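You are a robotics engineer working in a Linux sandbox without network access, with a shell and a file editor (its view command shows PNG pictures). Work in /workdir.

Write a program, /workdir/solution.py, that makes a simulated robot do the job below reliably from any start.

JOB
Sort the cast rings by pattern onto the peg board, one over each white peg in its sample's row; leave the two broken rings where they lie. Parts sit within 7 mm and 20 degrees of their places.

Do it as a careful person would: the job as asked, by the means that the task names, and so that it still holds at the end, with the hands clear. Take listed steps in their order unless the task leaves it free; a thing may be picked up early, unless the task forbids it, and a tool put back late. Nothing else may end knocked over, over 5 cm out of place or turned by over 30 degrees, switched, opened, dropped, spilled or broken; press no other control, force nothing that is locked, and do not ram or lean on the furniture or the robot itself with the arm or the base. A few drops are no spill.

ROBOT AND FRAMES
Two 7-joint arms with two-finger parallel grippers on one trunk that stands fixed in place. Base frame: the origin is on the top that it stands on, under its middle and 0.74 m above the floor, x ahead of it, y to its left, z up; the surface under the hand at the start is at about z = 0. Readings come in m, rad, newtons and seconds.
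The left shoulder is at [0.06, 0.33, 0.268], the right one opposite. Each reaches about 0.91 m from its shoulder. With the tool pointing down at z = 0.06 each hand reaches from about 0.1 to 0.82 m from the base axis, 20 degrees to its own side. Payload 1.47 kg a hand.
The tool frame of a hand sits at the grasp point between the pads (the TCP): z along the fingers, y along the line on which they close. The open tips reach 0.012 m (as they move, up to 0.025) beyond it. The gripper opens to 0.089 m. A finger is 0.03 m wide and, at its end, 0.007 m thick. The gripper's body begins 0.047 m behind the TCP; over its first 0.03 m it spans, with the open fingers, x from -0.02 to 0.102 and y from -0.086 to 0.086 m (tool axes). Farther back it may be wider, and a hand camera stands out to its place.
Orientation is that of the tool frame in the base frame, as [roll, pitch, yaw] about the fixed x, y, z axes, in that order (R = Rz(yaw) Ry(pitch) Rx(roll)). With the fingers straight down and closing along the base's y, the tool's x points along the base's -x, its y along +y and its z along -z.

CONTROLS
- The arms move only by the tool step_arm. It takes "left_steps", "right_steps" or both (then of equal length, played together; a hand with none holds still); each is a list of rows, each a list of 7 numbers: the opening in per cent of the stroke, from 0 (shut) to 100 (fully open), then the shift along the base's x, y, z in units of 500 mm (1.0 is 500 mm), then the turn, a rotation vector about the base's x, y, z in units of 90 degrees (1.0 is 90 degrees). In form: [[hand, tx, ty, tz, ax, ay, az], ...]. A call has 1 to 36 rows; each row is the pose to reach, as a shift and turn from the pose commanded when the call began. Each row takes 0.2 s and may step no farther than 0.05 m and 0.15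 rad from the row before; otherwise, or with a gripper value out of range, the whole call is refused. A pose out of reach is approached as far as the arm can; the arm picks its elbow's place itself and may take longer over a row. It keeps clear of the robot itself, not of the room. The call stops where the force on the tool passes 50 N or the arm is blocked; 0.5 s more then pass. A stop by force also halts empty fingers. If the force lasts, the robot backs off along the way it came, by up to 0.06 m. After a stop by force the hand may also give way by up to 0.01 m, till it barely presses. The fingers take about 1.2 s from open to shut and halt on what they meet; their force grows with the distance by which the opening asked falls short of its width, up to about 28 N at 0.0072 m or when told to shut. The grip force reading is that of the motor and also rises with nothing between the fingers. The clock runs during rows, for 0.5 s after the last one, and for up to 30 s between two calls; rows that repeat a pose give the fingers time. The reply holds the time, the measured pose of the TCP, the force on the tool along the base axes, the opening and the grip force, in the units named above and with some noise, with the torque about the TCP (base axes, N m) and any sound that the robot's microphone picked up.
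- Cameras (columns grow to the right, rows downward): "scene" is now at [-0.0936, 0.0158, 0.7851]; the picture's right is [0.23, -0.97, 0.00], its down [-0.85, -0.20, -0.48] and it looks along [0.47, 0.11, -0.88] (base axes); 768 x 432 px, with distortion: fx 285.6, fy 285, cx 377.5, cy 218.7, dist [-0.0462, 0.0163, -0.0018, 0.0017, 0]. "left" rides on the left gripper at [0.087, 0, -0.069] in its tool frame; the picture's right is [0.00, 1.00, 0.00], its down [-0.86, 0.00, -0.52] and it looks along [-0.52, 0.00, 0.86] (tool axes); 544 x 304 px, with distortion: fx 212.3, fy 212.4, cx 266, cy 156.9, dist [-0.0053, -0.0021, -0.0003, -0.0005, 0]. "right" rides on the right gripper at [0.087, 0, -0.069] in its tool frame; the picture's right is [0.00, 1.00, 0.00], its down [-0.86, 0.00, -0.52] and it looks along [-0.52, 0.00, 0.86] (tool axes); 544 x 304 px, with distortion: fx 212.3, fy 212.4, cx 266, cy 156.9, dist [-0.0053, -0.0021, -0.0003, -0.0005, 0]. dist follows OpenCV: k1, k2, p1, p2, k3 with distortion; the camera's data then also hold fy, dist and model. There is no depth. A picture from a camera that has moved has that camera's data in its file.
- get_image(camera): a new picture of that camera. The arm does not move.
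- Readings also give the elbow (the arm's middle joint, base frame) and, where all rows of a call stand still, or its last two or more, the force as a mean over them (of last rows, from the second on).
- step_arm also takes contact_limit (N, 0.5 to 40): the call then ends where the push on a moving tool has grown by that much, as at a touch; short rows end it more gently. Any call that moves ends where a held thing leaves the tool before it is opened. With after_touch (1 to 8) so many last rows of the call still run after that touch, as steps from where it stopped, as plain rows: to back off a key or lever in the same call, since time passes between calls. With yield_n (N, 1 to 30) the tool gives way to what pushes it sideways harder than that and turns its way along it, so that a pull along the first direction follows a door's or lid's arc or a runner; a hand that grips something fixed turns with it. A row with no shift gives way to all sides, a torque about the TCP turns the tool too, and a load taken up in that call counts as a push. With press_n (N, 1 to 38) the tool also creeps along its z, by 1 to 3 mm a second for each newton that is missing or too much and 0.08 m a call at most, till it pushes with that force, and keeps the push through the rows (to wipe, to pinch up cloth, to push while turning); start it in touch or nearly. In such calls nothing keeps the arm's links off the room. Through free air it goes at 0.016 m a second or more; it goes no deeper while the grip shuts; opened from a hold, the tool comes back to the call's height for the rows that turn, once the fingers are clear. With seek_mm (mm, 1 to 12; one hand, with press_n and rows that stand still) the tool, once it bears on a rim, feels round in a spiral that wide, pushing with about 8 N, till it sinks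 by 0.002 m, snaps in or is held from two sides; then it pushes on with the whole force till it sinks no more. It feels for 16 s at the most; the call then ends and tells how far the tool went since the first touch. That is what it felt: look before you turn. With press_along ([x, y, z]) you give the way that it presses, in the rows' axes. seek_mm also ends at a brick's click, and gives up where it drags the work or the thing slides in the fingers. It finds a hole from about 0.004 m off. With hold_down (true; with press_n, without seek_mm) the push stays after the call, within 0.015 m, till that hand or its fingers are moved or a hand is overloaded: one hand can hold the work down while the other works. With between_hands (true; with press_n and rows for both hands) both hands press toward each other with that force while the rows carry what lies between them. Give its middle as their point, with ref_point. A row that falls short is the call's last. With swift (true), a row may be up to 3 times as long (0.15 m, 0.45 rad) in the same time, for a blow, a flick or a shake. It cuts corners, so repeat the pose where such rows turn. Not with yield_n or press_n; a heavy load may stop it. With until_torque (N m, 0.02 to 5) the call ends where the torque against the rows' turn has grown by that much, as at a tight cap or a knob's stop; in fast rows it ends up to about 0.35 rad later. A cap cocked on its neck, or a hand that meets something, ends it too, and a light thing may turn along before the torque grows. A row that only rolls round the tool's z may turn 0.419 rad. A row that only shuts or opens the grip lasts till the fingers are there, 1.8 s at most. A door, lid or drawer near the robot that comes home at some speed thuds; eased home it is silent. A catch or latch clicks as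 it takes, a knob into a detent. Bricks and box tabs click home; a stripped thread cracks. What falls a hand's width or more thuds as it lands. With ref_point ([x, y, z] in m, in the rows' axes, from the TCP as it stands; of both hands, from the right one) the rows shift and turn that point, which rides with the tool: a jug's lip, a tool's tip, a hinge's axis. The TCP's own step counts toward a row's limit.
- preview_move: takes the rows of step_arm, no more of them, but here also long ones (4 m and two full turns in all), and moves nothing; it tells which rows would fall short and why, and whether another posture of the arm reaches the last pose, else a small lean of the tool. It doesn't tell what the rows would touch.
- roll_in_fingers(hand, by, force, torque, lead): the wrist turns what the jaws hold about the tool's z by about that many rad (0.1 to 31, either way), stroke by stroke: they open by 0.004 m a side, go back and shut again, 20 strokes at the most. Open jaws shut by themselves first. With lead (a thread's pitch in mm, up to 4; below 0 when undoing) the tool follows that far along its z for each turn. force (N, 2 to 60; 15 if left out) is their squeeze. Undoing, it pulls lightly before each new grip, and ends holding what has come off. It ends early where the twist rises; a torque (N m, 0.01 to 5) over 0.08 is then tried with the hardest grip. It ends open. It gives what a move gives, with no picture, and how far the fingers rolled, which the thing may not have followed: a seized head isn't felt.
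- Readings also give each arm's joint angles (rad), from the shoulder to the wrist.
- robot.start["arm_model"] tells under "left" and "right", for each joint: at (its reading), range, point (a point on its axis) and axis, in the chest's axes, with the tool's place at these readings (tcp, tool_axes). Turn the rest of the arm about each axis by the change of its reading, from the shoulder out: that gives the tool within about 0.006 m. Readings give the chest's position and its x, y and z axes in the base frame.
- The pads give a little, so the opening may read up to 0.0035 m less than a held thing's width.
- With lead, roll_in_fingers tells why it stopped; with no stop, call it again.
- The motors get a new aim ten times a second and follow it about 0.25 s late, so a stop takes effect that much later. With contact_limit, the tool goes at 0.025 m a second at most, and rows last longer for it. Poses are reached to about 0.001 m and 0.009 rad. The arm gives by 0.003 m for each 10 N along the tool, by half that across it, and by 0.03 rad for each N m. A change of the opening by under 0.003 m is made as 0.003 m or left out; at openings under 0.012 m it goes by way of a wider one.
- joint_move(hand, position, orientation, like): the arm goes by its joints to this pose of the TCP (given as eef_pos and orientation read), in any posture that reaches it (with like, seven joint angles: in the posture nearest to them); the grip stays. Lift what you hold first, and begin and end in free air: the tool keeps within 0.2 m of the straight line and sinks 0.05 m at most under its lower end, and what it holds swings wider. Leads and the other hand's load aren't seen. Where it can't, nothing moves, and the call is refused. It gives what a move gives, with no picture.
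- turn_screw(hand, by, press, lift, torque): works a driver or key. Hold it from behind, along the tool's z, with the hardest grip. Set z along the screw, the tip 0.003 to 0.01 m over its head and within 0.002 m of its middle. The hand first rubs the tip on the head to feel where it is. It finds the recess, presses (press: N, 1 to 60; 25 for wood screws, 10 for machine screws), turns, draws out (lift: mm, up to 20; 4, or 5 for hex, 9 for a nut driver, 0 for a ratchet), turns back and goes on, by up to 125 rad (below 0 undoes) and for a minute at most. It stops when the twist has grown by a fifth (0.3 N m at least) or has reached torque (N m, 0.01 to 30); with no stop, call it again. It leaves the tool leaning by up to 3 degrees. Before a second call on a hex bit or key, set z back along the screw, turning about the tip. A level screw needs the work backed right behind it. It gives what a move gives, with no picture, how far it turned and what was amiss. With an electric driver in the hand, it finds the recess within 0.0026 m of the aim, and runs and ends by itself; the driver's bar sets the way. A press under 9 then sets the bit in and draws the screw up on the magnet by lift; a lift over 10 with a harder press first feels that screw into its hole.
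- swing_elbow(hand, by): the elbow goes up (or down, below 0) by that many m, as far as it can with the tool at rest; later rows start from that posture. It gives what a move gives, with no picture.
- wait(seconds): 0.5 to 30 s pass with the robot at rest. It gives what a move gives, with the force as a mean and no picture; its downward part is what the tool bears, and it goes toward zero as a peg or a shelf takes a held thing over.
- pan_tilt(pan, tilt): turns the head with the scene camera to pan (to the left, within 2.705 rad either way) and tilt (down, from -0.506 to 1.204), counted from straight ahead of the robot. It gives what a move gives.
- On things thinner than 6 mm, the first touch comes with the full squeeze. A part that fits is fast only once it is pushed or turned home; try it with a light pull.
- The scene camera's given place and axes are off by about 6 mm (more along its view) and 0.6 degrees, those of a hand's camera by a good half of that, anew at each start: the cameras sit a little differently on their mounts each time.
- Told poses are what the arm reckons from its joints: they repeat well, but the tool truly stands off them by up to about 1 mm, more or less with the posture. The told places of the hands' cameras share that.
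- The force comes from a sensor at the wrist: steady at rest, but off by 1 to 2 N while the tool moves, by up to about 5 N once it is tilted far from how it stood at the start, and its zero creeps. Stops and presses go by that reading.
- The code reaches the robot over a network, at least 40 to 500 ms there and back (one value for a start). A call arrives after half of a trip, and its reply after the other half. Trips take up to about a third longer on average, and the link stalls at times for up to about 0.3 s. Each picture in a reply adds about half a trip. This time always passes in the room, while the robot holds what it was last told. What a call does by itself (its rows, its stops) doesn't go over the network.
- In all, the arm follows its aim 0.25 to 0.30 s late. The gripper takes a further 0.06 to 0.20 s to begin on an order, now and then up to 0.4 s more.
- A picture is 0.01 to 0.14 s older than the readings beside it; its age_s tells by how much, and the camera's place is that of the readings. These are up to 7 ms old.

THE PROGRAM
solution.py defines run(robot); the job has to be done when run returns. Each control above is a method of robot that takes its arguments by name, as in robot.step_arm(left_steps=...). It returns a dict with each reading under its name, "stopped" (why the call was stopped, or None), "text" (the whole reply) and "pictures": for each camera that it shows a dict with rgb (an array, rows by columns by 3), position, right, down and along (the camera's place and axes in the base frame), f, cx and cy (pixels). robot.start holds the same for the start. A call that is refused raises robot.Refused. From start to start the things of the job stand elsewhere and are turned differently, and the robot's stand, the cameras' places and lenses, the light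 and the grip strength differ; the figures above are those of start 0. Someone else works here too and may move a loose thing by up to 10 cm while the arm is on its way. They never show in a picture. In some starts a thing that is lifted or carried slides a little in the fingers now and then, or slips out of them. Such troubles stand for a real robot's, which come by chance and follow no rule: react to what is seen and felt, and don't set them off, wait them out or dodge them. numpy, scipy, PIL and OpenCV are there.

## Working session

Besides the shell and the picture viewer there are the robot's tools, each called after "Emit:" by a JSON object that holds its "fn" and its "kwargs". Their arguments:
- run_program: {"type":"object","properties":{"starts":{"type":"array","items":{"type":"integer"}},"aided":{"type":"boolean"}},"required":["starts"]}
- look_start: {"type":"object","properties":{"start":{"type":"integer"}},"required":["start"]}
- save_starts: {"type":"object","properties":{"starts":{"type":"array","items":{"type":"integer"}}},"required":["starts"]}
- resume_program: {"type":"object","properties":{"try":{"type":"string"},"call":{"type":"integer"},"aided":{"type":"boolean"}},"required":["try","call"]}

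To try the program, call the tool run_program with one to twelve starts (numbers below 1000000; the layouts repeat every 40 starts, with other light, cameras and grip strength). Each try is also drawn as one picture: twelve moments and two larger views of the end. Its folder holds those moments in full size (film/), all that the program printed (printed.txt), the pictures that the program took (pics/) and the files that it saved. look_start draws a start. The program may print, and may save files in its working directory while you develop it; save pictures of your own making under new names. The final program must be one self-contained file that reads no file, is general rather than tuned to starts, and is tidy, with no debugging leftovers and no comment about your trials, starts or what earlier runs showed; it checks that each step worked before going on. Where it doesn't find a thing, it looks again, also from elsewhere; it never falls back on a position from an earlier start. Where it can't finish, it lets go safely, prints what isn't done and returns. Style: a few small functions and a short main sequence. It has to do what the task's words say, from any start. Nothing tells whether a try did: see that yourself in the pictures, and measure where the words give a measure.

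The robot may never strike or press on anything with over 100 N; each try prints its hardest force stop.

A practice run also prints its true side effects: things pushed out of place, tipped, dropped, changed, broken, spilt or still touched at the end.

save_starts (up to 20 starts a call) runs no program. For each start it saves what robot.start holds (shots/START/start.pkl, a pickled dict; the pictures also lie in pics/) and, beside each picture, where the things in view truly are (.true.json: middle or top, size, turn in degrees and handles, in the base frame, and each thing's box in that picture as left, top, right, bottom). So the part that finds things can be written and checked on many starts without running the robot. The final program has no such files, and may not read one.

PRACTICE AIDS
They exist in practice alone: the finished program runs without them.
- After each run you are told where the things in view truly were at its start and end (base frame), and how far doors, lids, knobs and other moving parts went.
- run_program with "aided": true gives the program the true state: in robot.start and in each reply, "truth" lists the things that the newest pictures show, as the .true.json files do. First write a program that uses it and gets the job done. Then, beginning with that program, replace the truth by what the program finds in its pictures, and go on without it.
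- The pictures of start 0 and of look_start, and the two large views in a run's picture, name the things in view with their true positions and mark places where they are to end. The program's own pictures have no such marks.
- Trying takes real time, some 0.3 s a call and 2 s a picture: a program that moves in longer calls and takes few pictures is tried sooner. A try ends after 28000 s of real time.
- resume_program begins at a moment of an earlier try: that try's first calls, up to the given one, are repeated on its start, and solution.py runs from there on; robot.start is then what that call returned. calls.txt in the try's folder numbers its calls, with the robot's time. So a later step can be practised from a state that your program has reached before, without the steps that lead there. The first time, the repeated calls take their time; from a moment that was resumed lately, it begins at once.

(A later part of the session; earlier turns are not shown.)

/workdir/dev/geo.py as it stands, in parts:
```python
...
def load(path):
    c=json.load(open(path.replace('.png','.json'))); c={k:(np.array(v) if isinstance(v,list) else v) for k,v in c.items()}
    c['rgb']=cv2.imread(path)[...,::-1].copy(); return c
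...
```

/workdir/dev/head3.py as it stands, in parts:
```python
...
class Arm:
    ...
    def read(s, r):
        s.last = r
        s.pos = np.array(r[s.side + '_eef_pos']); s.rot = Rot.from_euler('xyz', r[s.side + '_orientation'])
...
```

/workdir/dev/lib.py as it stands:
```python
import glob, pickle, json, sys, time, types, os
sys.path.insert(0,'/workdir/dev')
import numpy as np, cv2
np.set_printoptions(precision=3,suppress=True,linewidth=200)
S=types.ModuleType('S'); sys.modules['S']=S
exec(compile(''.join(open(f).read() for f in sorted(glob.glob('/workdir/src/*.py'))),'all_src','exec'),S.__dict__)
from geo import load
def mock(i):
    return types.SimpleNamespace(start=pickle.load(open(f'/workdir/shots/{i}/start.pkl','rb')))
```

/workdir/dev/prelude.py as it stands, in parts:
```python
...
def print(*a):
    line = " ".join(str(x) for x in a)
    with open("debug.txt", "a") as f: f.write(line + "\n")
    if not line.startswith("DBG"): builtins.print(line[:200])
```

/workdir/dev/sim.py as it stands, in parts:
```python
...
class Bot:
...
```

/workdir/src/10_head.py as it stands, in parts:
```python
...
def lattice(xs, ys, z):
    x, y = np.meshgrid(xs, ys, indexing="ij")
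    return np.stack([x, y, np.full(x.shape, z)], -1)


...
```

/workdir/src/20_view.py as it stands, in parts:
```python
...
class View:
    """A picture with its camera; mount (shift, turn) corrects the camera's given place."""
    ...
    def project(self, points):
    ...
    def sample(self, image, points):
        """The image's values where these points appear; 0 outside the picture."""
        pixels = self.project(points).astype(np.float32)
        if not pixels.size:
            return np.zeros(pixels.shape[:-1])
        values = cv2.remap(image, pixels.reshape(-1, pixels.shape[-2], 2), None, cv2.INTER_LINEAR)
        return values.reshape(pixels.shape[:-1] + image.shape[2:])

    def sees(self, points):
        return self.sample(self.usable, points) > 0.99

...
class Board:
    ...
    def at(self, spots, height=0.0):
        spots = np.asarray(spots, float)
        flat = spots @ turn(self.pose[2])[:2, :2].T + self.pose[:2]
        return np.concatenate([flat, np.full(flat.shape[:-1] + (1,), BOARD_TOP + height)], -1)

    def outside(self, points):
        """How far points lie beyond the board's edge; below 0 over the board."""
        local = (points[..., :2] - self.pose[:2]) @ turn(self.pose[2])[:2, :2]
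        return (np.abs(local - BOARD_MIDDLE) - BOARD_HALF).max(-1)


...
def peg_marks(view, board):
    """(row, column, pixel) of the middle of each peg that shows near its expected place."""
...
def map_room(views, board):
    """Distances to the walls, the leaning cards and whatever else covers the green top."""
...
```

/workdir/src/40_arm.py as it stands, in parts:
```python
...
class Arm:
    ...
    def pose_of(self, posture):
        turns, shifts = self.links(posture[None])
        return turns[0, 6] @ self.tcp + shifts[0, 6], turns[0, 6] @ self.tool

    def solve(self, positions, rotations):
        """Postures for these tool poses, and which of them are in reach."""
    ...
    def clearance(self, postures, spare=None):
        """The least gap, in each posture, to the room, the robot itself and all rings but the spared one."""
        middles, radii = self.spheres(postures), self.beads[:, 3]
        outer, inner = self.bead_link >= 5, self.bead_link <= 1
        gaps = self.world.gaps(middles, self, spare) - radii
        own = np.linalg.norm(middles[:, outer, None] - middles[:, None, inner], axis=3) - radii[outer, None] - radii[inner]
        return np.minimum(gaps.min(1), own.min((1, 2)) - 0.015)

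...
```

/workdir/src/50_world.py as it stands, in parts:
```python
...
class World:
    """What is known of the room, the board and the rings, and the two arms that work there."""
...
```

Emit:
{"fn": "run_program", "kwargs": {"starts": [1,2,3]}}

```text
start 1: the program ran to its end; ended at 1783 s after 1242 calls; force stops 0; side effects: none; picture: runs/013_start1/film.png
truly, at the start (base frame, m): cast band ring middle [0.363, 0.388, 0.003], turned 84.0 degrees; cast band ring middle [0.17, 0.376, 0.003], turned 98.0 degrees; cast band ring middle [0.242, 0.14, 0.003], turned -118.0 degrees; cast band ring middle [0.46, 0.244, 0.003], turned -18.0 degrees; cast band ring middle [0.514, 0.301, 0.003], turned -104.0 degrees; cast signet ring middle [0.195, 0.145, 0.003], turned -136.0 degrees; cast signet ring middle [0.456, -0.375, 0.003], turned 53.0 degrees; cast signet ring middle [0.361, -0.355, 0.003], turned -33.0 degrees; cast signet ring middle [0.581, -0.234, 0.003], turned -46.0 degrees; cast signet ring middle [0.298, 0.271, 0.003], turned -103.0 degrees; cast ribbed ring middle [0.336, 0.188, 0.004], turned 23.0 degrees; cast ribbed ring middle [0.404, -0.217, 0.004], turned 111.0 degrees; cast ribbed ring middle [0.465, 0.186, 0.004], turned -137.0 degrees; cast ribbed ring middle [0.265, -0.331, 0.004], turned -149.0 degrees; cast ribbed ring middle [0.423, -0.286, 0.004], turned -34.0 degrees; cast oval ring middle [0.211, -0.239, 0.006], turned -105.0 degrees
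truly, at the end (base frame, m): cast band ring middle [0.452, -0.053, 0.017], turned -178.0 degrees; cast band ring middle [0.457, -0.14, 0.017], turned 177.0 degrees; cast band ring middle [0.451, 0.033, 0.017], turned -180.0 degrees; cast band ring middle [0.452, -0.01, 0.017], turned 179.0 degrees; cast band ring middle [0.456, -0.097, 0.017], turned 176.0 degrees; cast signet ring middle [0.402, 0.033, 0.017], turned 180.0 degrees; cast signet ring middle [0.458, -0.373, 0.003], turned 53.0 degrees; cast signet ring middle [0.359, -0.354, 0.003], turned -34.0 degrees; cast signet ring middle [0.58, -0.234, 0.003], turned -46.0 degrees; cast signet ring middle [0.405, -0.011, 0.017], turned -179.0 degrees; cast ribbed ring middle [0.358, 0.029, 0.018], turned 170.0 degrees; cast ribbed ring middle [0.403, -0.216, 0.004], turned 110.0 degrees; cast ribbed ring middle [0.358, -0.011, 0.018], turned 179.0 degrees; cast ribbed ring middle [0.264, -0.331, 0.004], turned -150.0 degrees; cast ribbed ring middle [0.423, -0.287, 0.004], turned -32.0 degrees; cast oval ring middle [0.211, -0.239, 0.006], turned -105.0 degrees
Looking again: the ring met something on its way down.
Looking again: the ring met something on its way down.
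Looking again: the ring met something on its way down.
Looking again: the ring met something on its way down.
Looking again: something is under the fingers.
Looking again: the ring met something on its way down.
Looking again: the ring met something on its way down.
Looking again: something is under the fingers.
Looking again: the ring met something on its way down.
Looking again: the ring met something on its way down.
Looking again: the ring met something on its way down.
Looking again: the ring met something on its way down.
Looking again: the ring met something on its way down.
Looking again: the ring met something on its way down.
Looking again: the ring met something on its way down.
Looking again: the ring met something on its way down.
Looking again: the ring met something on its way down.
band: 4 of 5 rings on their pegs - not done
signet: 2 of 5 rings on their pegs - not done
ribbed: 2 of 5 rings on their pegs - not done
oval: 2 of 5 rings on their pegs - not done

start 2: the program ran to its end; ended at 767 s after 522 calls; force stops 0; side effects: none; picture: runs/013_start2/film.png
truly, at the start (base frame, m): cast band ring middle [0.383, 0.36, 0.003], turned -92.0 degrees; cast band ring middle [0.316, 0.286, 0.003], turned -31.0 degrees; cast band ring middle [0.231, 0.205, 0.003], turned 20.0 degrees; cast band ring middle [0.425, 0.225, 0.003], turned 57.0 degrees; cast band ring middle [0.405, 0.312, 0.003], turned 84.0 degrees; cast signet ring middle [0.185, 0.031, 0.003], turned -113.0 degrees; cast signet ring middle [0.405, -0.418, 0.003], turned 120.0 degrees; cast signet ring middle [0.205, -0.332, 0.003], turned 3.0 degrees; cast signet ring middle [0.487, -0.327, 0.003], turned -96.0 degrees; cast signet ring middle [0.273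, 0.158, 0.003], turned -132.0 degrees; cast ribbed ring middle [0.171, 0.124, 0.004], turned 53.0 degrees; cast ribbed ring middle [0.356, -0.253, 0.004], turned 140.0 degrees; cast ribbed ring middle [0.407, 0.173, 0.004], turned -113.0 degrees; cast ribbed ring middle [0.172, -0.252, 0.004], turned 165.0 degrees; cast ribbed ring middle [0.389, -0.31, 0.004], turned -52.0 degrees; cast oval ring middle [0.225, -0.278, 0.006], turned -103.0 degrees
truly, at the end (base frame, m): cast band ring middle [0.403, -0.145, 0.017], turned -180.0 degrees; cast band ring middle [0.402, -0.102, 0.017], turned -179.0 degrees; cast band ring middle [0.401, -0.016, 0.017], turned -179.0 degrees; cast band ring middle [0.401, -0.059, 0.017], turned -180.0 degrees; cast band ring middle [0.401, -0.188, 0.017], turned 180.0 degrees; cast signet ring middle [0.353, -0.06, 0.017], turned -179.0 degrees; cast signet ring middle [0.353, -0.188, 0.017], turned 179.0 degrees; cast signet ring middle [0.353, -0.102, 0.017], turned -180.0 degrees; cast signet ring middle [0.352, -0.145, 0.017], turned -180.0 degrees; cast signet ring middle [0.352, -0.016, 0.017], turned -180.0 degrees; cast ribbed ring middle [0.305, -0.059, 0.018], turned 179.0 degrees; cast ribbed ring middle [0.306, -0.188, 0.018], turned 172.0 degrees; cast ribbed ring middle [0.306, -0.016, 0.018], turned -176.0 degrees; cast ribbed ring middle [0.305, -0.145, 0.018], turned 173.0 degrees; cast ribbed ring middle [0.306, -0.102, 0.018], turned 174.0 degrees; cast oval ring middle [0.257, -0.188, 0.02], turned 180.0 degrees
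band: 5 of 5 rings on their pegs
signet: 5 of 5 rings on their pegs
ribbed: 5 of 5 rings on their pegs
oval: 5 of 5 rings on their pegs

start 3: the program ran to its end; ended at 2362 s after 1283 calls; force stops 0; side effects: none; picture: runs/013_start3/film.png
truly, at the start (base frame, m): cast band ring middle [0.282, 0.383, 0.003], turned 153.0 degrees; cast band ring middle [0.168, 0.125, 0.003], turned -119.0 degrees; cast band ring middle [0.133, 0.07, 0.003], turned -93.0 degrees; cast band ring middle [0.399, 0.226, 0.003], turned 4.0 degrees; cast band ring middle [0.454, 0.205, 0.003], turned 144.0 degrees; cast signet ring middle [0.237, 0.186, 0.003], turned -159.0 degrees; cast signet ring middle [0.539, -0.34, 0.003], turned 126.0 degrees; cast signet ring middle [0.263, -0.355, 0.003], turned -44.0 degrees; cast signet ring middle [0.428, -0.361, 0.003], turned -51.0 degrees; cast signet ring middle [0.298, 0.232, 0.003], turned -112.0 degrees; cast ribbed ring middle [0.173, 0.042, 0.004], turned -2.0 degrees; cast ribbed ring middle [0.345, -0.264, 0.004], turned 125.0 degrees; cast ribbed ring middle [0.408, 0.133, 0.004], turned -137.0 degrees; cast ribbed ring middle [0.151, -0.285, 0.004], turned -161.0 degrees; cast ribbed ring middle [0.365, -0.335, 0.004], turned -60.0 degrees; cast oval ring middle [0.228, -0.306, 0.006], turned -157.0 degrees
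truly, at the end (base frame, m): cast band ring middle [0.407, -0.014, 0.017], turned 177.0 degrees; cast band ring middle [0.17, 0.123, 0.003], turned -116.0 degrees; cast band ring middle [0.133, 0.068, 0.003], turned -93.0 degrees; cast band ring middle [0.4, 0.228, 0.003], turned 4.0 degrees; cast band ring middle [0.454, 0.203, 0.003], turned 138.0 degrees; cast signet ring middle [0.238, 0.187, 0.003], turned -156.0 degrees; cast signet ring middle [0.537, -0.34, 0.003], turned 126.0 degrees; cast signet ring middle [0.263, -0.355, 0.003], turned -45.0 degrees; cast signet ring middle [0.427, -0.36, 0.003], turned -52.0 degrees; cast signet ring middle [0.284, 0.228, 0.003], turned -72.0 degrees; cast ribbed ring middle [0.174, 0.043, 0.004], turned -4.0 degrees; cast ribbed ring middle [0.344, -0.264, 0.004], turned 122.0 degrees; cast ribbed ring middle [0.407, 0.132, 0.004], turned -133.0 degrees; cast ribbed ring middle [0.151, -0.285, 0.004], turned -161.0 degrees; cast ribbed ring middle [0.365, -0.334, 0.004], turned -60.0 degrees; cast oval ring middle [0.299, -0.36, 0.006], turned 163.0 degrees
Looking again: the ring met something on its way down.
Looking again: the ring met something on its way down.
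Looking again: the ring met something on its way down.
Looking again: the ring met something on its way down.
Looking again: the ring met something on its way down.
Looking again: the ring met something on its way down.
Looking again: the ring met something on its way down.
Looking again: the ring met something on its way down.
Looking again: the ring met something on its way down.
Looking again: the ring met something on its way down.
Looking again: the ring met something on its way down.
Looking again: the ring met something on its way down.
Looking again: the ring met something on its way down.
Looking again: the ring met something on its way down.
Looking again: the ring met something on its way down.
Looking again: the ring met something on its way down.
Looking again: the ring met something on its way down.
Looking again: the ring met something on its way down.
Looking again: the ring met something on its way down.
Looking again: the ring met something on its way down.
Looking again: the ring met something on its way down.
Looking again: the ring met something on its way down.
Looking again: the ring met something on its way down.
Looking again: no hand gets at the ring.
Looking again: the ring met something on its way down.
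Looking again: the ring met something on its way down.
Looking again: the ring met something on its way down.
Looking again: the ring met something on its way down.
Looking again: the ring met something on its way down.
Looking again: no hand gets at the ring.
band: 0 of 5 rings on their pegs - not done
signet: 0 of 5 rings on their pegs - not done
ribbed: 0 of 5 rings on their pegs - not done
oval: 0 of 5 rings on their pegs - not done
```

```bash
cd /workdir; grep -v "sweep\|walls" runs/013_start1/debug.txt | cut -c1-170 | sed -n '1,3p;25,85p'; echo ------; grep -v "sweep\|walls" runs/013_start3/debug.txt | cut -c1-170 | sed -n '1,3p;25,45p'
```

```text
DBG board [ 0.3791 -0.0517  0.0017] mount [-0.872   0.3419  7.4708  0.6908  0.4582  1.0179] misfit 0.17185395202193376 [10, 10, 12, 8, 10, 10]
DBG posture off [ 0.637  0.051  0.213  2.239 -0.014  0.855 -0.716] [ 0.8467  0.0487  0.      2.2414 -0.      0.8514 -0.7258]
DBG posture off [ 0.635  0.049  0.211  2.241 -0.014  0.853  0.855] [ 0.8468  0.0487  0.      2.2414 -0.      0.8514  0.8451]
DBG identify [0.1693 0.3781 0.    ] band 0.96 0.31 [0.1697 0.376  0.     7.9854]
DBG identify [0.2411 0.1402 0.    ] band 0.94 0.2 [0.2418 0.1412 0.     4.2092]
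DBG identify [0.1941 0.1454 0.    ] signet 0.92 0.24 [0.195  0.1462 0.     3.9071]
DBG take left band [0.2418 0.1412 0.    ] 0 0.0 score 0.95 [ 0.     -0.5528]
DBG held (0, 0) 0.45 [0.2357 0.9647 0.     2.1812] marks 8 [0.4751 1.4125] w 0.0227
DBG put [ 0.0977 -0.0517  0.1   ]
DBG seated (0, 0) 0.69 [-1.1428  0.4058] 2.0
DBG take left band [0.4591 0.2447 0.    ] 135 0.0 score 0.96 [0.3428 0.165 ]
DBG held (0, 1) 0.69 [-1.2357  0.8672  0.     -0.2874] marks 5 [-1.9376 -1.3864] w 0.0232
DBG put [ 0.2399 -0.1517  0.2   ]
DBG seated (0, 1) 0.8 [ 0.2679 -0.0857] -2.0
DBG take left band [0.5136 0.3011 0.    ] 0 0.0 score 0.94 [-0.178   0.0929]
DBG held (0, 2) 0.51 [0.     0.2798 0.     1.4857] marks 10 [0.0243 3.7401] w 0.0227
DBG stop stopped in row 10 (left hand): the force on the tool changed by as much as was asked; the  [ 0.4524 -0.0533  0.0523] 0.0227
DBG put [ 0.3349 -0.4166  0.4   ]
Looking again: the ring met something on its way down.
DBG take left band [0.3624 0.3886 0.    ] 0 0.0 score 0.97 [ 0.1996 -0.211 ]
DBG held (0, 2) 0.5 [0.7305 0.5646 0.     1.5006] marks 10 [0.229  3.8666] w 0.0227
DBG put [ 0.2821 -0.3518  0.3   ]
DBG seated (0, 2) 0.73 [ 0.553 -0.8  ] 2.0
DBG take left band [0.1697 0.376  0.    ] 315 0.55 score 0.95 [-0.421  -0.6176]
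DBG stop stopped in row 16 (left hand): the force on the tool changed by as much as was asked; the  [0.3008 0.3626 0.0307] 0.0232
DBG put [-0.9259  0.3485  0.5466]
DBG identify [0.3  0.36 0.  ] band 0.92 0.3 [0.2986 0.3609 0.     8.0134]
DBG take left band [0.2986 0.3609 0.    ] 0 0.0 score 0.97 [0.4321 0.3271]
DBG held (0, 3) 0.08 [2.533 0.7   0.    2.907] marks 8 [-0.314  4.182] w 0.0227
DBG stop stopped in row 9 (left hand): the force on the tool changed by as much as was asked; the c [ 0.4528 -0.096   0.056 ] 0.0227
DBG stop stopped in row 16 (left hand): the force on the tool changed by as much as was asked; the  [0.2993 0.361  0.0273] 0.0227
DBG put [0.6528 0.1424 1.3   ]
Looking again: the ring met something on its way down.
DBG take right signet [ 0.3599 -0.3541  0.    ] 180 0.0 score 0.92 [ 0.325  -0.2798]
DBG posture off [0.372 0.    0.218 2.55  0.    0.592 0.586] [ 0.5882 -0.0016  0.      2.5527 -0.0001  0.5904  0.5892]
DBG held (1, 4) 0.55 [-0.0824 -0.6871  0.     -3.3356] marks 8 [ 5.7606 -5.5576] w 0.0225
DBG stop stopped in row 8 (right hand): the force on the tool changed by as much as was asked; the  [ 0.4045 -0.1393  0.0561] 0.0225
DBG put [-0.3732 -0.041   0.3   ]
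Looking again: the ring met something on its way down.
DBG take right signet [ 0.4554 -0.376   0.    ] 0 0.0 score 0.94 [-0.2942 -0.6424]
DBG held (1, 4) 0.31 [-0.7952  0.7095  0.      3.292 ] marks 6 [-3.6686  6.8179] w 0.0225
DBG stop stopped in row 7 (right hand): the force on the tool changed by as much as was asked; the  [ 0.4035 -0.1394  0.0577] 0.0225
DBG posture off [ 0.079  0.044 -0.194  2.496  0.01   0.606 -1.058] [-0.1159  0.0418  0.      2.4994 -0.0001  0.6003 -1.0469]
DBG stop stopped in row 16 (right hand): the force on the tool changed by as much as was asked; the [ 0.4551 -0.3761  0.0258] 0.0225
DBG put [-0.2549 -0.1342 -0.2   ]
Looking again: the ring met something on its way down.
DBG take left signet [0.195  0.1462 0.    ] 180 -0.2 score 0.93 [ 0.2695 -0.1853]
DBG held (1, 0) 0.57 [-0.8775  0.3572  0.     -4.3314] marks 3 None w 0.0225
DBG put [ 0.0036 -0.1922 -0.0817]
DBG seated (1, 0) 0.77 [-0.1629  0.3428] -0.0
DBG take right signet [ 0.58   -0.2335  0.    ] 330 0.0 score 0.86 [-0.1801  0.4643]
DBG stop stopped in row 3 (right hand): the force on the tool changed by as much as was asked; the  [ 0.5804 -0.2326  0.0489] 0.0355
Looking again: something is under the fingers.
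DBG identify [ 0.3599 -0.3541  0.    ] signet 0.93 0.2 [ 0.3593 -0.3542  0.      5.6698]
DBG identify [ 0.4554 -0.376   0.    ] signet 0.95 0.2 [ 0.4554 -0.376   0.      0.94  ]
DBG identify [ 0.5812 -0.2351  0.    ] signet 0.92 0.19 [ 0.58   -0.2336  0.      5.4611]
DBG identify [0.5136 0.3011 0.    ] band 0.86 0.07 [0.513  0.3011 0.     4.4397]
DBG identify [0.2986 0.3609 0.    ] band 0.91 0.29 [0.2973 0.3627 0.     1.7242]
DBG take left band [0.513  0.3011 0.    ] 0 0.0 score 0.94 [-0.0576  0.2543]
DBG held (0, 3) 0.46 [ 0.6356  0.4396  0.     -0.901 ] marks 8 [-0.0474  4.8604] w 0.0227
DBG stop stopped in row 11 (left hand): the force on the tool changed by as much as was asked; the  [ 0.4534 -0.096   0.0506] 0.0227
DBG put [ 1.7244 -0.0518 10.6   ]
DBG seated (0, 3) 0.72 [ 4.533  -1.6081] -4.0
DBG take left band [0.2973 0.3627 0.    ] 0 0.0 score 0.96 [0.568  0.0751]
------
DBG posture off [ 0.805  0.026  0.176  2.271 -0.01   0.846 -2.142] [ 0.9784  0.026   0.      2.2689  0.0001  0.8468 -2.1491]
DBG board [ 0.3294 -0.101   0.001 ] mount [ 1.3752 -1.7074 -4.1279 -3.2891  2.2457  2.185 ] misfit 0.16559613756734848 [10, 10, 12, 8, 15, 15]
DBG board [ 0.3295 -0.1028  0.0003] mount [ 3.7549 -1.153   8.4923 -5.3816 -2.786  -4.6986] misfit 0.19346825521293454 [10, 10, 8, 12, 10, 10]
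DBG identify [0.4061 0.1329 0.    ] ribbed 0.95 0.14 [0.4082 0.1341 0.     3.8046]
DBG identify [0.453  0.2064 0.    ] band 0.97 0.16 [0.4536 0.2059 0.     8.7939]
DBG identify [0.3987 0.227  0.    ] band 0.95 0.15 [0.3983 0.2268 0.     6.3584]
DBG identify [0.3548 0.1347 0.    ] oval 0.94 0.27 [0.3551 0.1323 0.     5.3488]
DBG identify [0.3556 0.2764 0.    ] oval 0.94 0.26 [0.3544 0.2767 0.     4.8363]
DBG identify [0.2961 0.2294 0.    ] signet 0.94 0.12 [0.2984 0.2339 0.     4.2546]
DBG identify [0.2811 0.385  0.    ] band 0.95 0.15 [0.282  0.384  0.     8.9741]
DBG identify [0.2357 0.1847 0.    ] signet 0.94 0.1 [0.2383 0.1876 0.     3.5097]
DBG identify [0.1674 0.1261 0.    ] band 0.94 0.11 [ 0.1681  0.1262  0.     10.4939]
DBG identify [0.132  0.0709 0.    ] band 0.95 0.13 [0.1328 0.0711 0.     4.6566]
DBG identify [0.1757 0.0417 0.    ] ribbed 0.94 0.13 [0.1726 0.0431 0.     0.0288]
DBG take left band [0.1328 0.0711 0.    ] 0 0.0 score 0.95 [-0.6753  0.5927]
DBG held (0, 0) 0.54 [-0.1897  1.8073  0.      0.0439] marks 7 [3.9421 5.4539] w 0.0228
DBG stop stopped in row 9 (left hand): the force on the tool changed by as much as was asked; the c [ 0.4025 -0.0167  0.0548] 0.0228
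DBG put [-0.0938 -0.5209 -0.2   ]
Looking again: the ring met something on its way down.
DBG take left band [0.1681 0.1262 0.    ] 45 0.2 score 0.95 [-0.4673  0.8472]
DBG held (0, 0) 0.5 [-0.5852  0.4974  0.      3.2185] marks 3 [-2.2426  6.9979] w 0.0232
DBG stop stopped in row 8 (left hand): the force on the tool changed by as much as was asked; the c [ 0.4071 -0.012   0.0587] 0.0228
DBG stop stopped in row 16 (left hand): the force on the tool changed by as much as was asked; the  [0.1662 0.1329 0.0288] 0.0228
DBG put [-0.0139  0.1935  0.3183]
```

```bash
cd /workdir && cat > dev/track.py <<'E'
from lib import *
import re
run=sys.argv[1]; lim=int(sys.argv[2])
L=re.findall(r'DBG board \[(.*?)\] mount \[(.*?)\]',open(run+'/debug.txt').read())
B=S.Board(np.array(L[1][0].split(),float)); M={'left':np.array(L[0][1].split(),float)/1000,'right':np.array(L[1][1].split(),float)/1000}
print(L)
for f in sorted(glob.glob(run+'/pics/*t.png'),key=lambda f:int(os.path.basename(f).split('_')[0]))[2:lim]:
    side=f.split('_')[-1][:-4]
    v=S.View(load(f),M[side]); m=S.peg_marks(v,B)
    if len(m)<4: continue
    def e(x): 
        P=v.project(S.Board(x).at(S.PEGS,0.0085)); return np.ravel([P[r,c]-p for r,c,p in m])
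    r=S.least_squares(e,B.pose,loss='soft_l1',f_scale=0.5,x_scale=0.001)
    print(os.path.basename(f),len(m),((r.x-B.pose)*1000).round(1),np.median(np.abs(r.fun)).round(2),end=' | ')
E
python dev/track.py runs/013_start1 100; echo; python dev/track.py runs/013_start3 85
```

```text
[(' 0.3791 -0.0517  0.0017', '-0.872   0.3419  7.4708  0.6908  0.4582  1.0179'), (' 0.3797 -0.0529 -0.001 ', '-0.0036  0.1688  5.4301 -5.6427 -1.4861  2.6592')]
011_left.png 10 [-0.7  1.5  4.3] 0.1 | 013_left.png 10 [-0.6  1.   3.1] 0.08 | 015_left.png 12 [-0.6  1.3  2.1] 0.16 | 018_left.png 8 [-0.8  1.   4.3] 0.06 | 020_left.png 10 [-0.8  0.7 -0.1] 0.3 | 022_left.png 10 [-0.6  1.6  4.1] 0.16 | 027_right.png 10 [0.1 0.2 0.9] 0.09 | 029_right.png 10 [ 0.  -0.1 -0.1] 0.19 | 032_right.png 8 [0.1 0.  3. ] 0.13 | 034_right.png 12 [-0.2  0.2  1.4] 0.1 | 037_right.png 10 [-0.2 -0.5 -4.2] 0.34 | 039_right.png 10 [ 0.1  0.1 -0.1] 0.08 | 042_right.png 4 [ 0.7 -0.6 -0.3] 0.03 | 044_right.png 11 [-0.1 -0.3  0.9] 0.08 | 050_left.png 4 [-0.3  0.3 19.9] 0.29 | 067_left.png 6 [0.2 0.4 5.9] 0.24 | 210_left.png 8 [ 3.  -1.4 22. ] 0.26 | 218_left.png 4 [ 2.6 -1.1 15.9] 0.34 | 229_left.png 5 [ 1.3 -2.2 18.7] 0.77 | 238_right.png 8 [ 2.7 -2.8 15.4] 0.68 | 250_left.png 10 [ 2.7 -1.2 21.5] 0.23 | 271_left.png 10 [ 2.8 -1.1 21.6] 0.22 | 280_right.png 9 [ 2.8 -2.4 15.9] 0.36 | 306_left.png 8 [ 2.2 -1.2 21.5] 0.27 | 325_right.png 8 [ 3.2 -2.3 13.6] 0.56 | 342_right.png 6 [ 3.  -2.3 24.6] 0.14 | 367_left.png 9 [ 3.  -2.1 20.9] 0.36 | 
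[(' 0.3294 -0.101   0.001 ', ' 1.3752 -1.7074 -4.1279 -3.2891  2.2457  2.185 '), (' 0.3295 -0.1028  0.0003', ' 3.7549 -1.153   8.4923 -5.3816 -2.786  -4.6986')]
011_left.png 10 [-0.1  2.1  2.6] 0.13 | 013_left.png 10 [-0.2  1.8  1.2] 0.17 | 016_left.png 12 [0.1 1.9 1.4] 0.11 | 018_left.png 8 [-0.2  1.6  1.7] 0.06 | 021_left.png 15 [-0.3  1.7  0.1] 0.3 | 023_left.png 15 [-0.1  1.9  1.2] 0.14 | 028_right.png 10 [0.2 0.1 1.1] 0.12 | 030_right.png 10 [ 0.  -0.2 -0.3] 0.2 | 033_right.png 8 [-0.1  0.2  3.2] 0.12 | 035_right.png 12 [-0.   0.1 -0.3] 0.13 | 038_right.png 10 [-0.1 -0.3 -4.7] 0.25 | 040_right.png 10 [ 0.1 -0.1 -0.5] 0.07 | 045_right.png 6 [-0.1 -1.   2.4] 0.03 | 053_right.png 4 [-0.1  0.1 -0.6] 0.11 | 234_left.png 7 [ 7.5  0.2 35.9] 0.25 | 269_left.png 7 [ 7.5  0.3 35.9] 0.22 | 286_left.png 5 [ 5.1 -0.3 26.1] 0.59 | 304_left.png 4 [ 5.  -0.2 31.3] 0.92 | 
```

```bash
cd /workdir && cat > dev/track2.py <<'E'
from lib import *
import re
run=sys.argv[1]; lo,hi=int(sys.argv[2]),int(sys.argv[3])
L=re.findall(r'DBG board \[(.*?)\] mount \[(.*?)\]',open(run+'/debug.txt').read())
B=S.Board(np.array(L[1][0].split(),float)); M={'left':np.array(L[0][1].split(),float)/1000,'right':np.array(L[1][1].split(),float)/1000}
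P=S.lattice(np.arange(0.13,-0.13,-0.001),np.arange(0.23,-0.15,-0.001),0)
ims=[]
for f in sorted(glob.glob(run+'/pics/*t.png'),key=lambda f:int(os.path.basename(f).split('_')[0])):
    n=int(os.path.basename(f).split('_')[0])
    if not lo<=n<=hi: continue
    side=f.split('_')[-1][:-4]
    v=S.View(load(f),M[side]); Q=B.at(P[...,:2])
    if (v.sees(Q)&(B.outside(Q)<0)).mean()<0.03: continue
    im=v.sample(v.rgb,Q)[...,::-1].copy()
    cv2.rectangle(im,(230-192,130-94),(230+108,130+94),(0,255,255),1)
    cv2.putText(im,os.path.basename(f),(2,12),0,0.5,(0,255,255)); ims.append(im)
ims=ims[::max(1,len(ims)//20+(len(ims)%20>0))]
while len(ims)%4: ims.append(ims[0]*0)
cv2.imwrite('dev/v1.png',np.vstack([np.hstack(ims[i:i+4]) for i in range(0,len(ims),4)]).astype(np.uint8))
E
python dev/track2.py runs/013_start3 45 235
```

```text
(no output)
```

View /workdir/dev/v1.png

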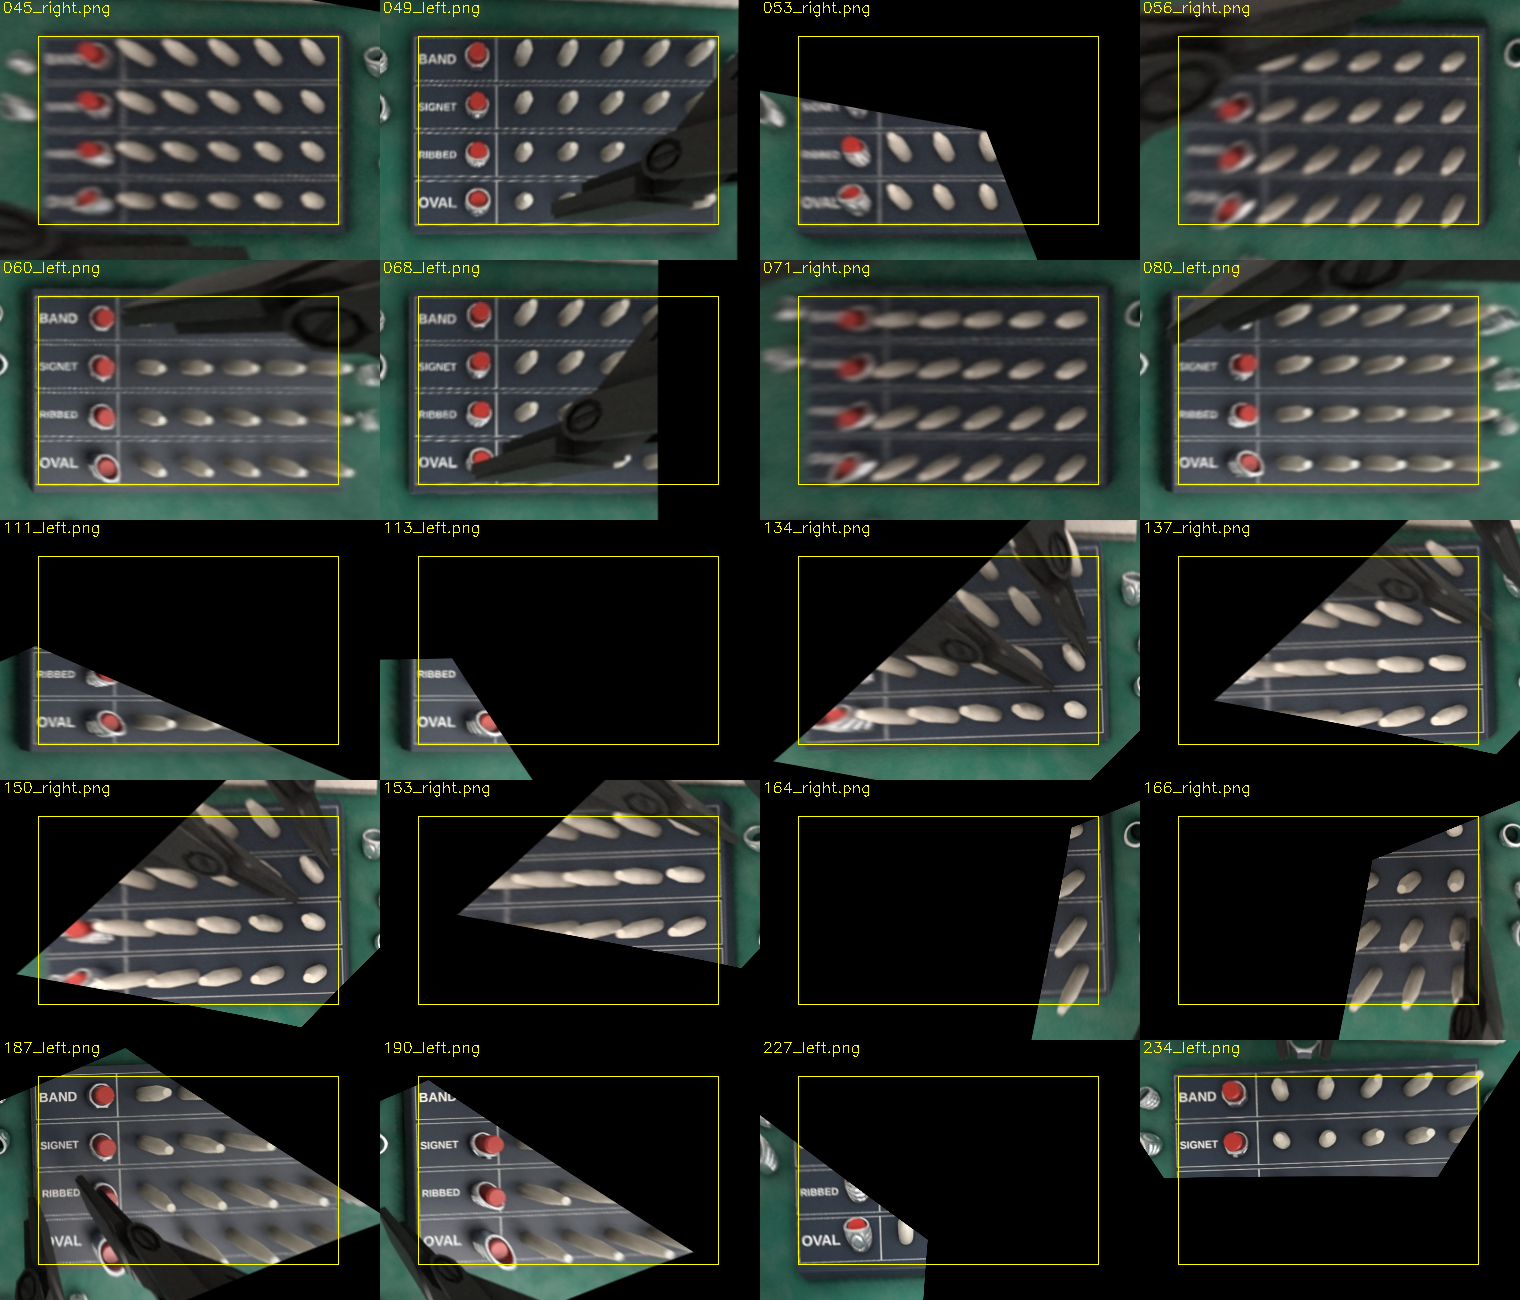

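```bash
cd /workdir && cat > dev/a.py <<'E'
from sim import *
run='runs/013_start3'
def posture(arm,f):
    p=load(f); A=np.array([p[k] for k in ('right','down','along')]); R=A.T@S.CAMERA_AXES
    u,_,vt=np.linalg.svd(R); R=u@vt
    pos=p['position']-R@S.CAMERA
    return pos,arm.solve(pos[None],R[None])[0][0]
import sim
src=open('dev/sim.py').read()
b=Bot(3); w=S.World(b); b.w=w
w.board=S.Board(np.array([0.3295,-0.1028,0.0003])); w.room=S.map_room(w.views,w.board)
fs=[f for f in sorted(glob.glob(run+'/pics/*right.png')) if 113<int(os.path.basename(f).split('_')[0])<170]
arm=w.arms[1]; prev=None
for f in fs:
    pos,q=posture(arm,f)
    if prev is not None:
        way=np.linspace(prev,q,200); c=arm.clearance(way)
        tips=np.array([arm.pose_of(k)[0] for k in way[::10]])
        print(os.path.basename(f),pos,'min clearance',c.min().round(4),'end',c[-1].round(4),'min tcp z',tips[:,2].min().round(4))
    prev=q
E
python dev/a.py; sed -n 100,130p runs/013_start3/calls.txt | tr '\n' ';'
```

```text
DBG walls 0.6800000000000008 0.485000000000001
120_right.png [ 0.252 -0.318  0.101] min clearance 0.041 end 0.041 min tcp z 0.1003
122_right.png [ 0.217 -0.223  0.03 ] min clearance 0.0022 end 0.0022 min tcp z 0.0335
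125_right.png [ 0.295 -0.255  0.031] min clearance -0.0046 end 0.0027 min tcp z 0.0305
129_right.png [ 0.305 -0.29   0.052] min clearance 0.0027 end 0.026 min tcp z 0.031
131_right.png [ 0.338 -0.369  0.052] min clearance 0.0256 end 0.0256 min tcp z 0.0517
134_right.png [ 0.311 -0.181  0.052] min clearance -0.0068 end 0.0009 min tcp z 0.0516
137_right.png [ 0.372 -0.241  0.052] min clearance -0.0066 end 0.012 min tcp z 0.052
140_right.png [ 0.331 -0.239  0.052] min clearance 0.012 end 0.0122 min tcp z 0.052
142_right.png [ 0.39  -0.299  0.052] min clearance 0.0122 end 0.0258 min tcp z 0.0521
144_right.png [ 0.377 -0.339  0.052] min clearance 0.0258 end 0.0259 min tcp z 0.0519
146_right.png [ 0.437 -0.399  0.052] min clearance 0.0259 end 0.0261 min tcp z 0.0519
150_right.png [ 0.358 -0.186  0.052] min clearance -0.0064 end 0.0051 min tcp z 0.052
153_right.png [ 0.417 -0.246  0.052] min clearance -0.0066 end 0.0116 min tcp z 0.0517
155_right.png [ 0.38  -0.259  0.052] min clearance 0.0116 end 0.0175 min tcp z 0.0516
157_right.png [ 0.44  -0.319  0.052] min clearance 0.0175 end 0.0258 min tcp z 0.0518
160_right.png [ 0.443 -0.287  0.051] min clearance 0.0254 end 0.0254 min tcp z 0.0514
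162_right.png [ 0.504 -0.347  0.052] min clearance 0.0254 end 0.0256 min tcp z 0.0514
164_right.png [ 0.362 -0.31   0.051] min clearance 0.0254 end 0.0254 min tcp z 0.0517
166_right.png [ 0.329 -0.231  0.052] min clearance 0.0117 end 0.0117 min tcp z 0.0515
169_right.png [ 0.473 -0.382  0.052] min clearance 0.0117 end 0.0255 min tcp z 0.0517
100 208.1 s get_image;101 209.7 s joint_move;102 210.9 s joint_move;103 211.3 s get_image;104 213.5 s joint_move;105 213.9 s get_image;106 215.6 s joint_move;107 216.1 s get_image;108 218.4 s joint_move;109 218.9 s get_image;110 220.5 s joint_move;111 220.9 s get_image;112 224.4 s joint_move;113 226.5 s joint_move;114 227.0 s get_image;115 228.5 s joint_move;116 230.7 s joint_move;117 231.1 s get_image;118 234.0 s joint_move;119 234.3 s get_image;120 236.0 s joint_move;121 236.4 s get_image;122 238.6 s joint_move;123 239.0 s get_image;124 240.8 s joint_move;125 241.2 s get_image;126 246.0 s joint_move;127 246.4 s get_image;128 248.1 s joint_move;129 248.5 s get_image;130 251.7 s joint_move;
```

```bash
cd /workdir && grep -h "stop\|refused" runs/013_*/debug.txt | grep -v "force on the tool" | cut -c1-250 | head; cat > dev/a.py <<'E'
from sim import *
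run='runs/013_start1'
fs=sorted(glob.glob(run+'/pics/*.png'),key=lambda f:int(os.path.basename(f).split('_')[0]))
near=[f for f in fs if 'right' in f and np.hypot(*(load(f)['position'][:2]-(0.58,-0.2335)))<0.1][:5]
print(near)
views=[S.View(load(f),hand='scene' not in f) for f in fs[:45]]
B=S.Board(np.array([0.3797,-0.0529,0]))
room=S.map_room(views,B)
h=(room==0).sum(2)*0.005
im=cv2.applyColorMap(np.clip(h/0.3*255,0,255).astype(np.uint8)[::-1,::-1],cv2.COLORMAP_JET); im=cv2.resize(im,None,fx=2.5,fy=2.5,interpolation=cv2.INTER_NEAREST)
cv2.circle(im,(int((0.8+0.2335)/0.005*2.5),int((0.95-0.58)/0.005*2.5)),5,(255,255,255))
ims=[cv2.imread(f)[::-1,::-1] for f in near]+[cv2.resize(im,(544,391))[:304]]
cv2.imwrite('dev/v1.png',np.vstack([np.hstack(ims[:3]),np.hstack(ims[3:6])]))
E
python dev/a.py
```

```text
DBG refused right [ 0.007 -0.485 -0.007  2.581 -0.003  1.049  2.005] [-1.9143 -1.2007  0.      2.9141  0.0147  1.7278  0.0494] [ 0.0312 -0.4213  0.1928] it found no way there; nothing moved
DBG refused right [-0.948 -0.843 -0.01   2.749  0.003  1.388  1.031] [-1.9143 -1.2007  0.      2.9141  0.0147  1.7278  0.0494] [ 0.0312 -0.4213  0.1928] it found no way there; nothing moved
DBG refused right [-1.407 -1.026 -0.023  2.833 -0.002  1.557  0.562] [-1.9143 -1.2007  0.      2.9141  0.0147  1.7278  0.0494] [ 0.0312 -0.4213  0.1928] it found no way there; nothing moved
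DBG refused right [-1.407 -1.026 -0.023  2.833 -0.002  1.557  0.562] [-1.6874 -1.2084  0.      2.9165 -0.0348  1.7314 -0.117 ] [ 0.04   -0.423   0.1928] it found no way there; nothing moved
DBG refused right [-1.517 -1.119 -0.035  2.876 -0.033  1.644  0.246] [-1.6874 -1.2084  0.      2.9165 -0.0348  1.7314 -0.117 ] [ 0.04   -0.423   0.1928] it found no way there; nothing moved
DBG refused right [-1.567 -1.164 -0.051  2.896 -0.052  1.688  0.089] [-1.6874 -1.2084  0.      2.9165 -0.0348  1.7314 -0.117 ] [ 0.04   -0.423   0.1928] it found no way there; nothing moved
DBG refused right [-1.567 -1.164 -0.051  2.896 -0.052  1.688  0.089] [-2.1421 -1.2308  0.      2.9235  0.0638  1.742   0.2157] [ 0.0237 -0.4163  0.1928] it found no way there; nothing moved
DBG refused right [-1.868 -1.203 -0.021  2.911  0.012  1.717  0.145] [-2.1421 -1.2308  0.      2.9235  0.0638  1.742   0.2157] [ 0.0237 -0.4163  0.1928] it found no way there; nothing moved
DBG refused right [-1.868 -1.203 -0.021  2.911  0.012  1.717  0.145] [-2.0051 -1.2169 -0.0105  2.9172  0.0379  1.7295  0.1804] [ 0.0287 -0.421   0.1935] it found no way there; nothing moved
DBG refused left [-0.037  0.14  -0.037  1.981  0.009  1.025  1.492] [-0.6556 -1.2437  0.      2.9257  0.0389  1.7569  0.1313] [0.1363 0.3763 0.1928] it found no way there; nothing moved
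['runs/013_start1/pics/042_right.png', 'runs/013_start1/pics/054_right.png', 'runs/013_start1/pics/138_right.png', 'runs/013_start1/pics/140_right.png', 'runs/013_start1/pics/143_right.png']
DBG walls 0.7400000000000009 0.5400000000000011
```

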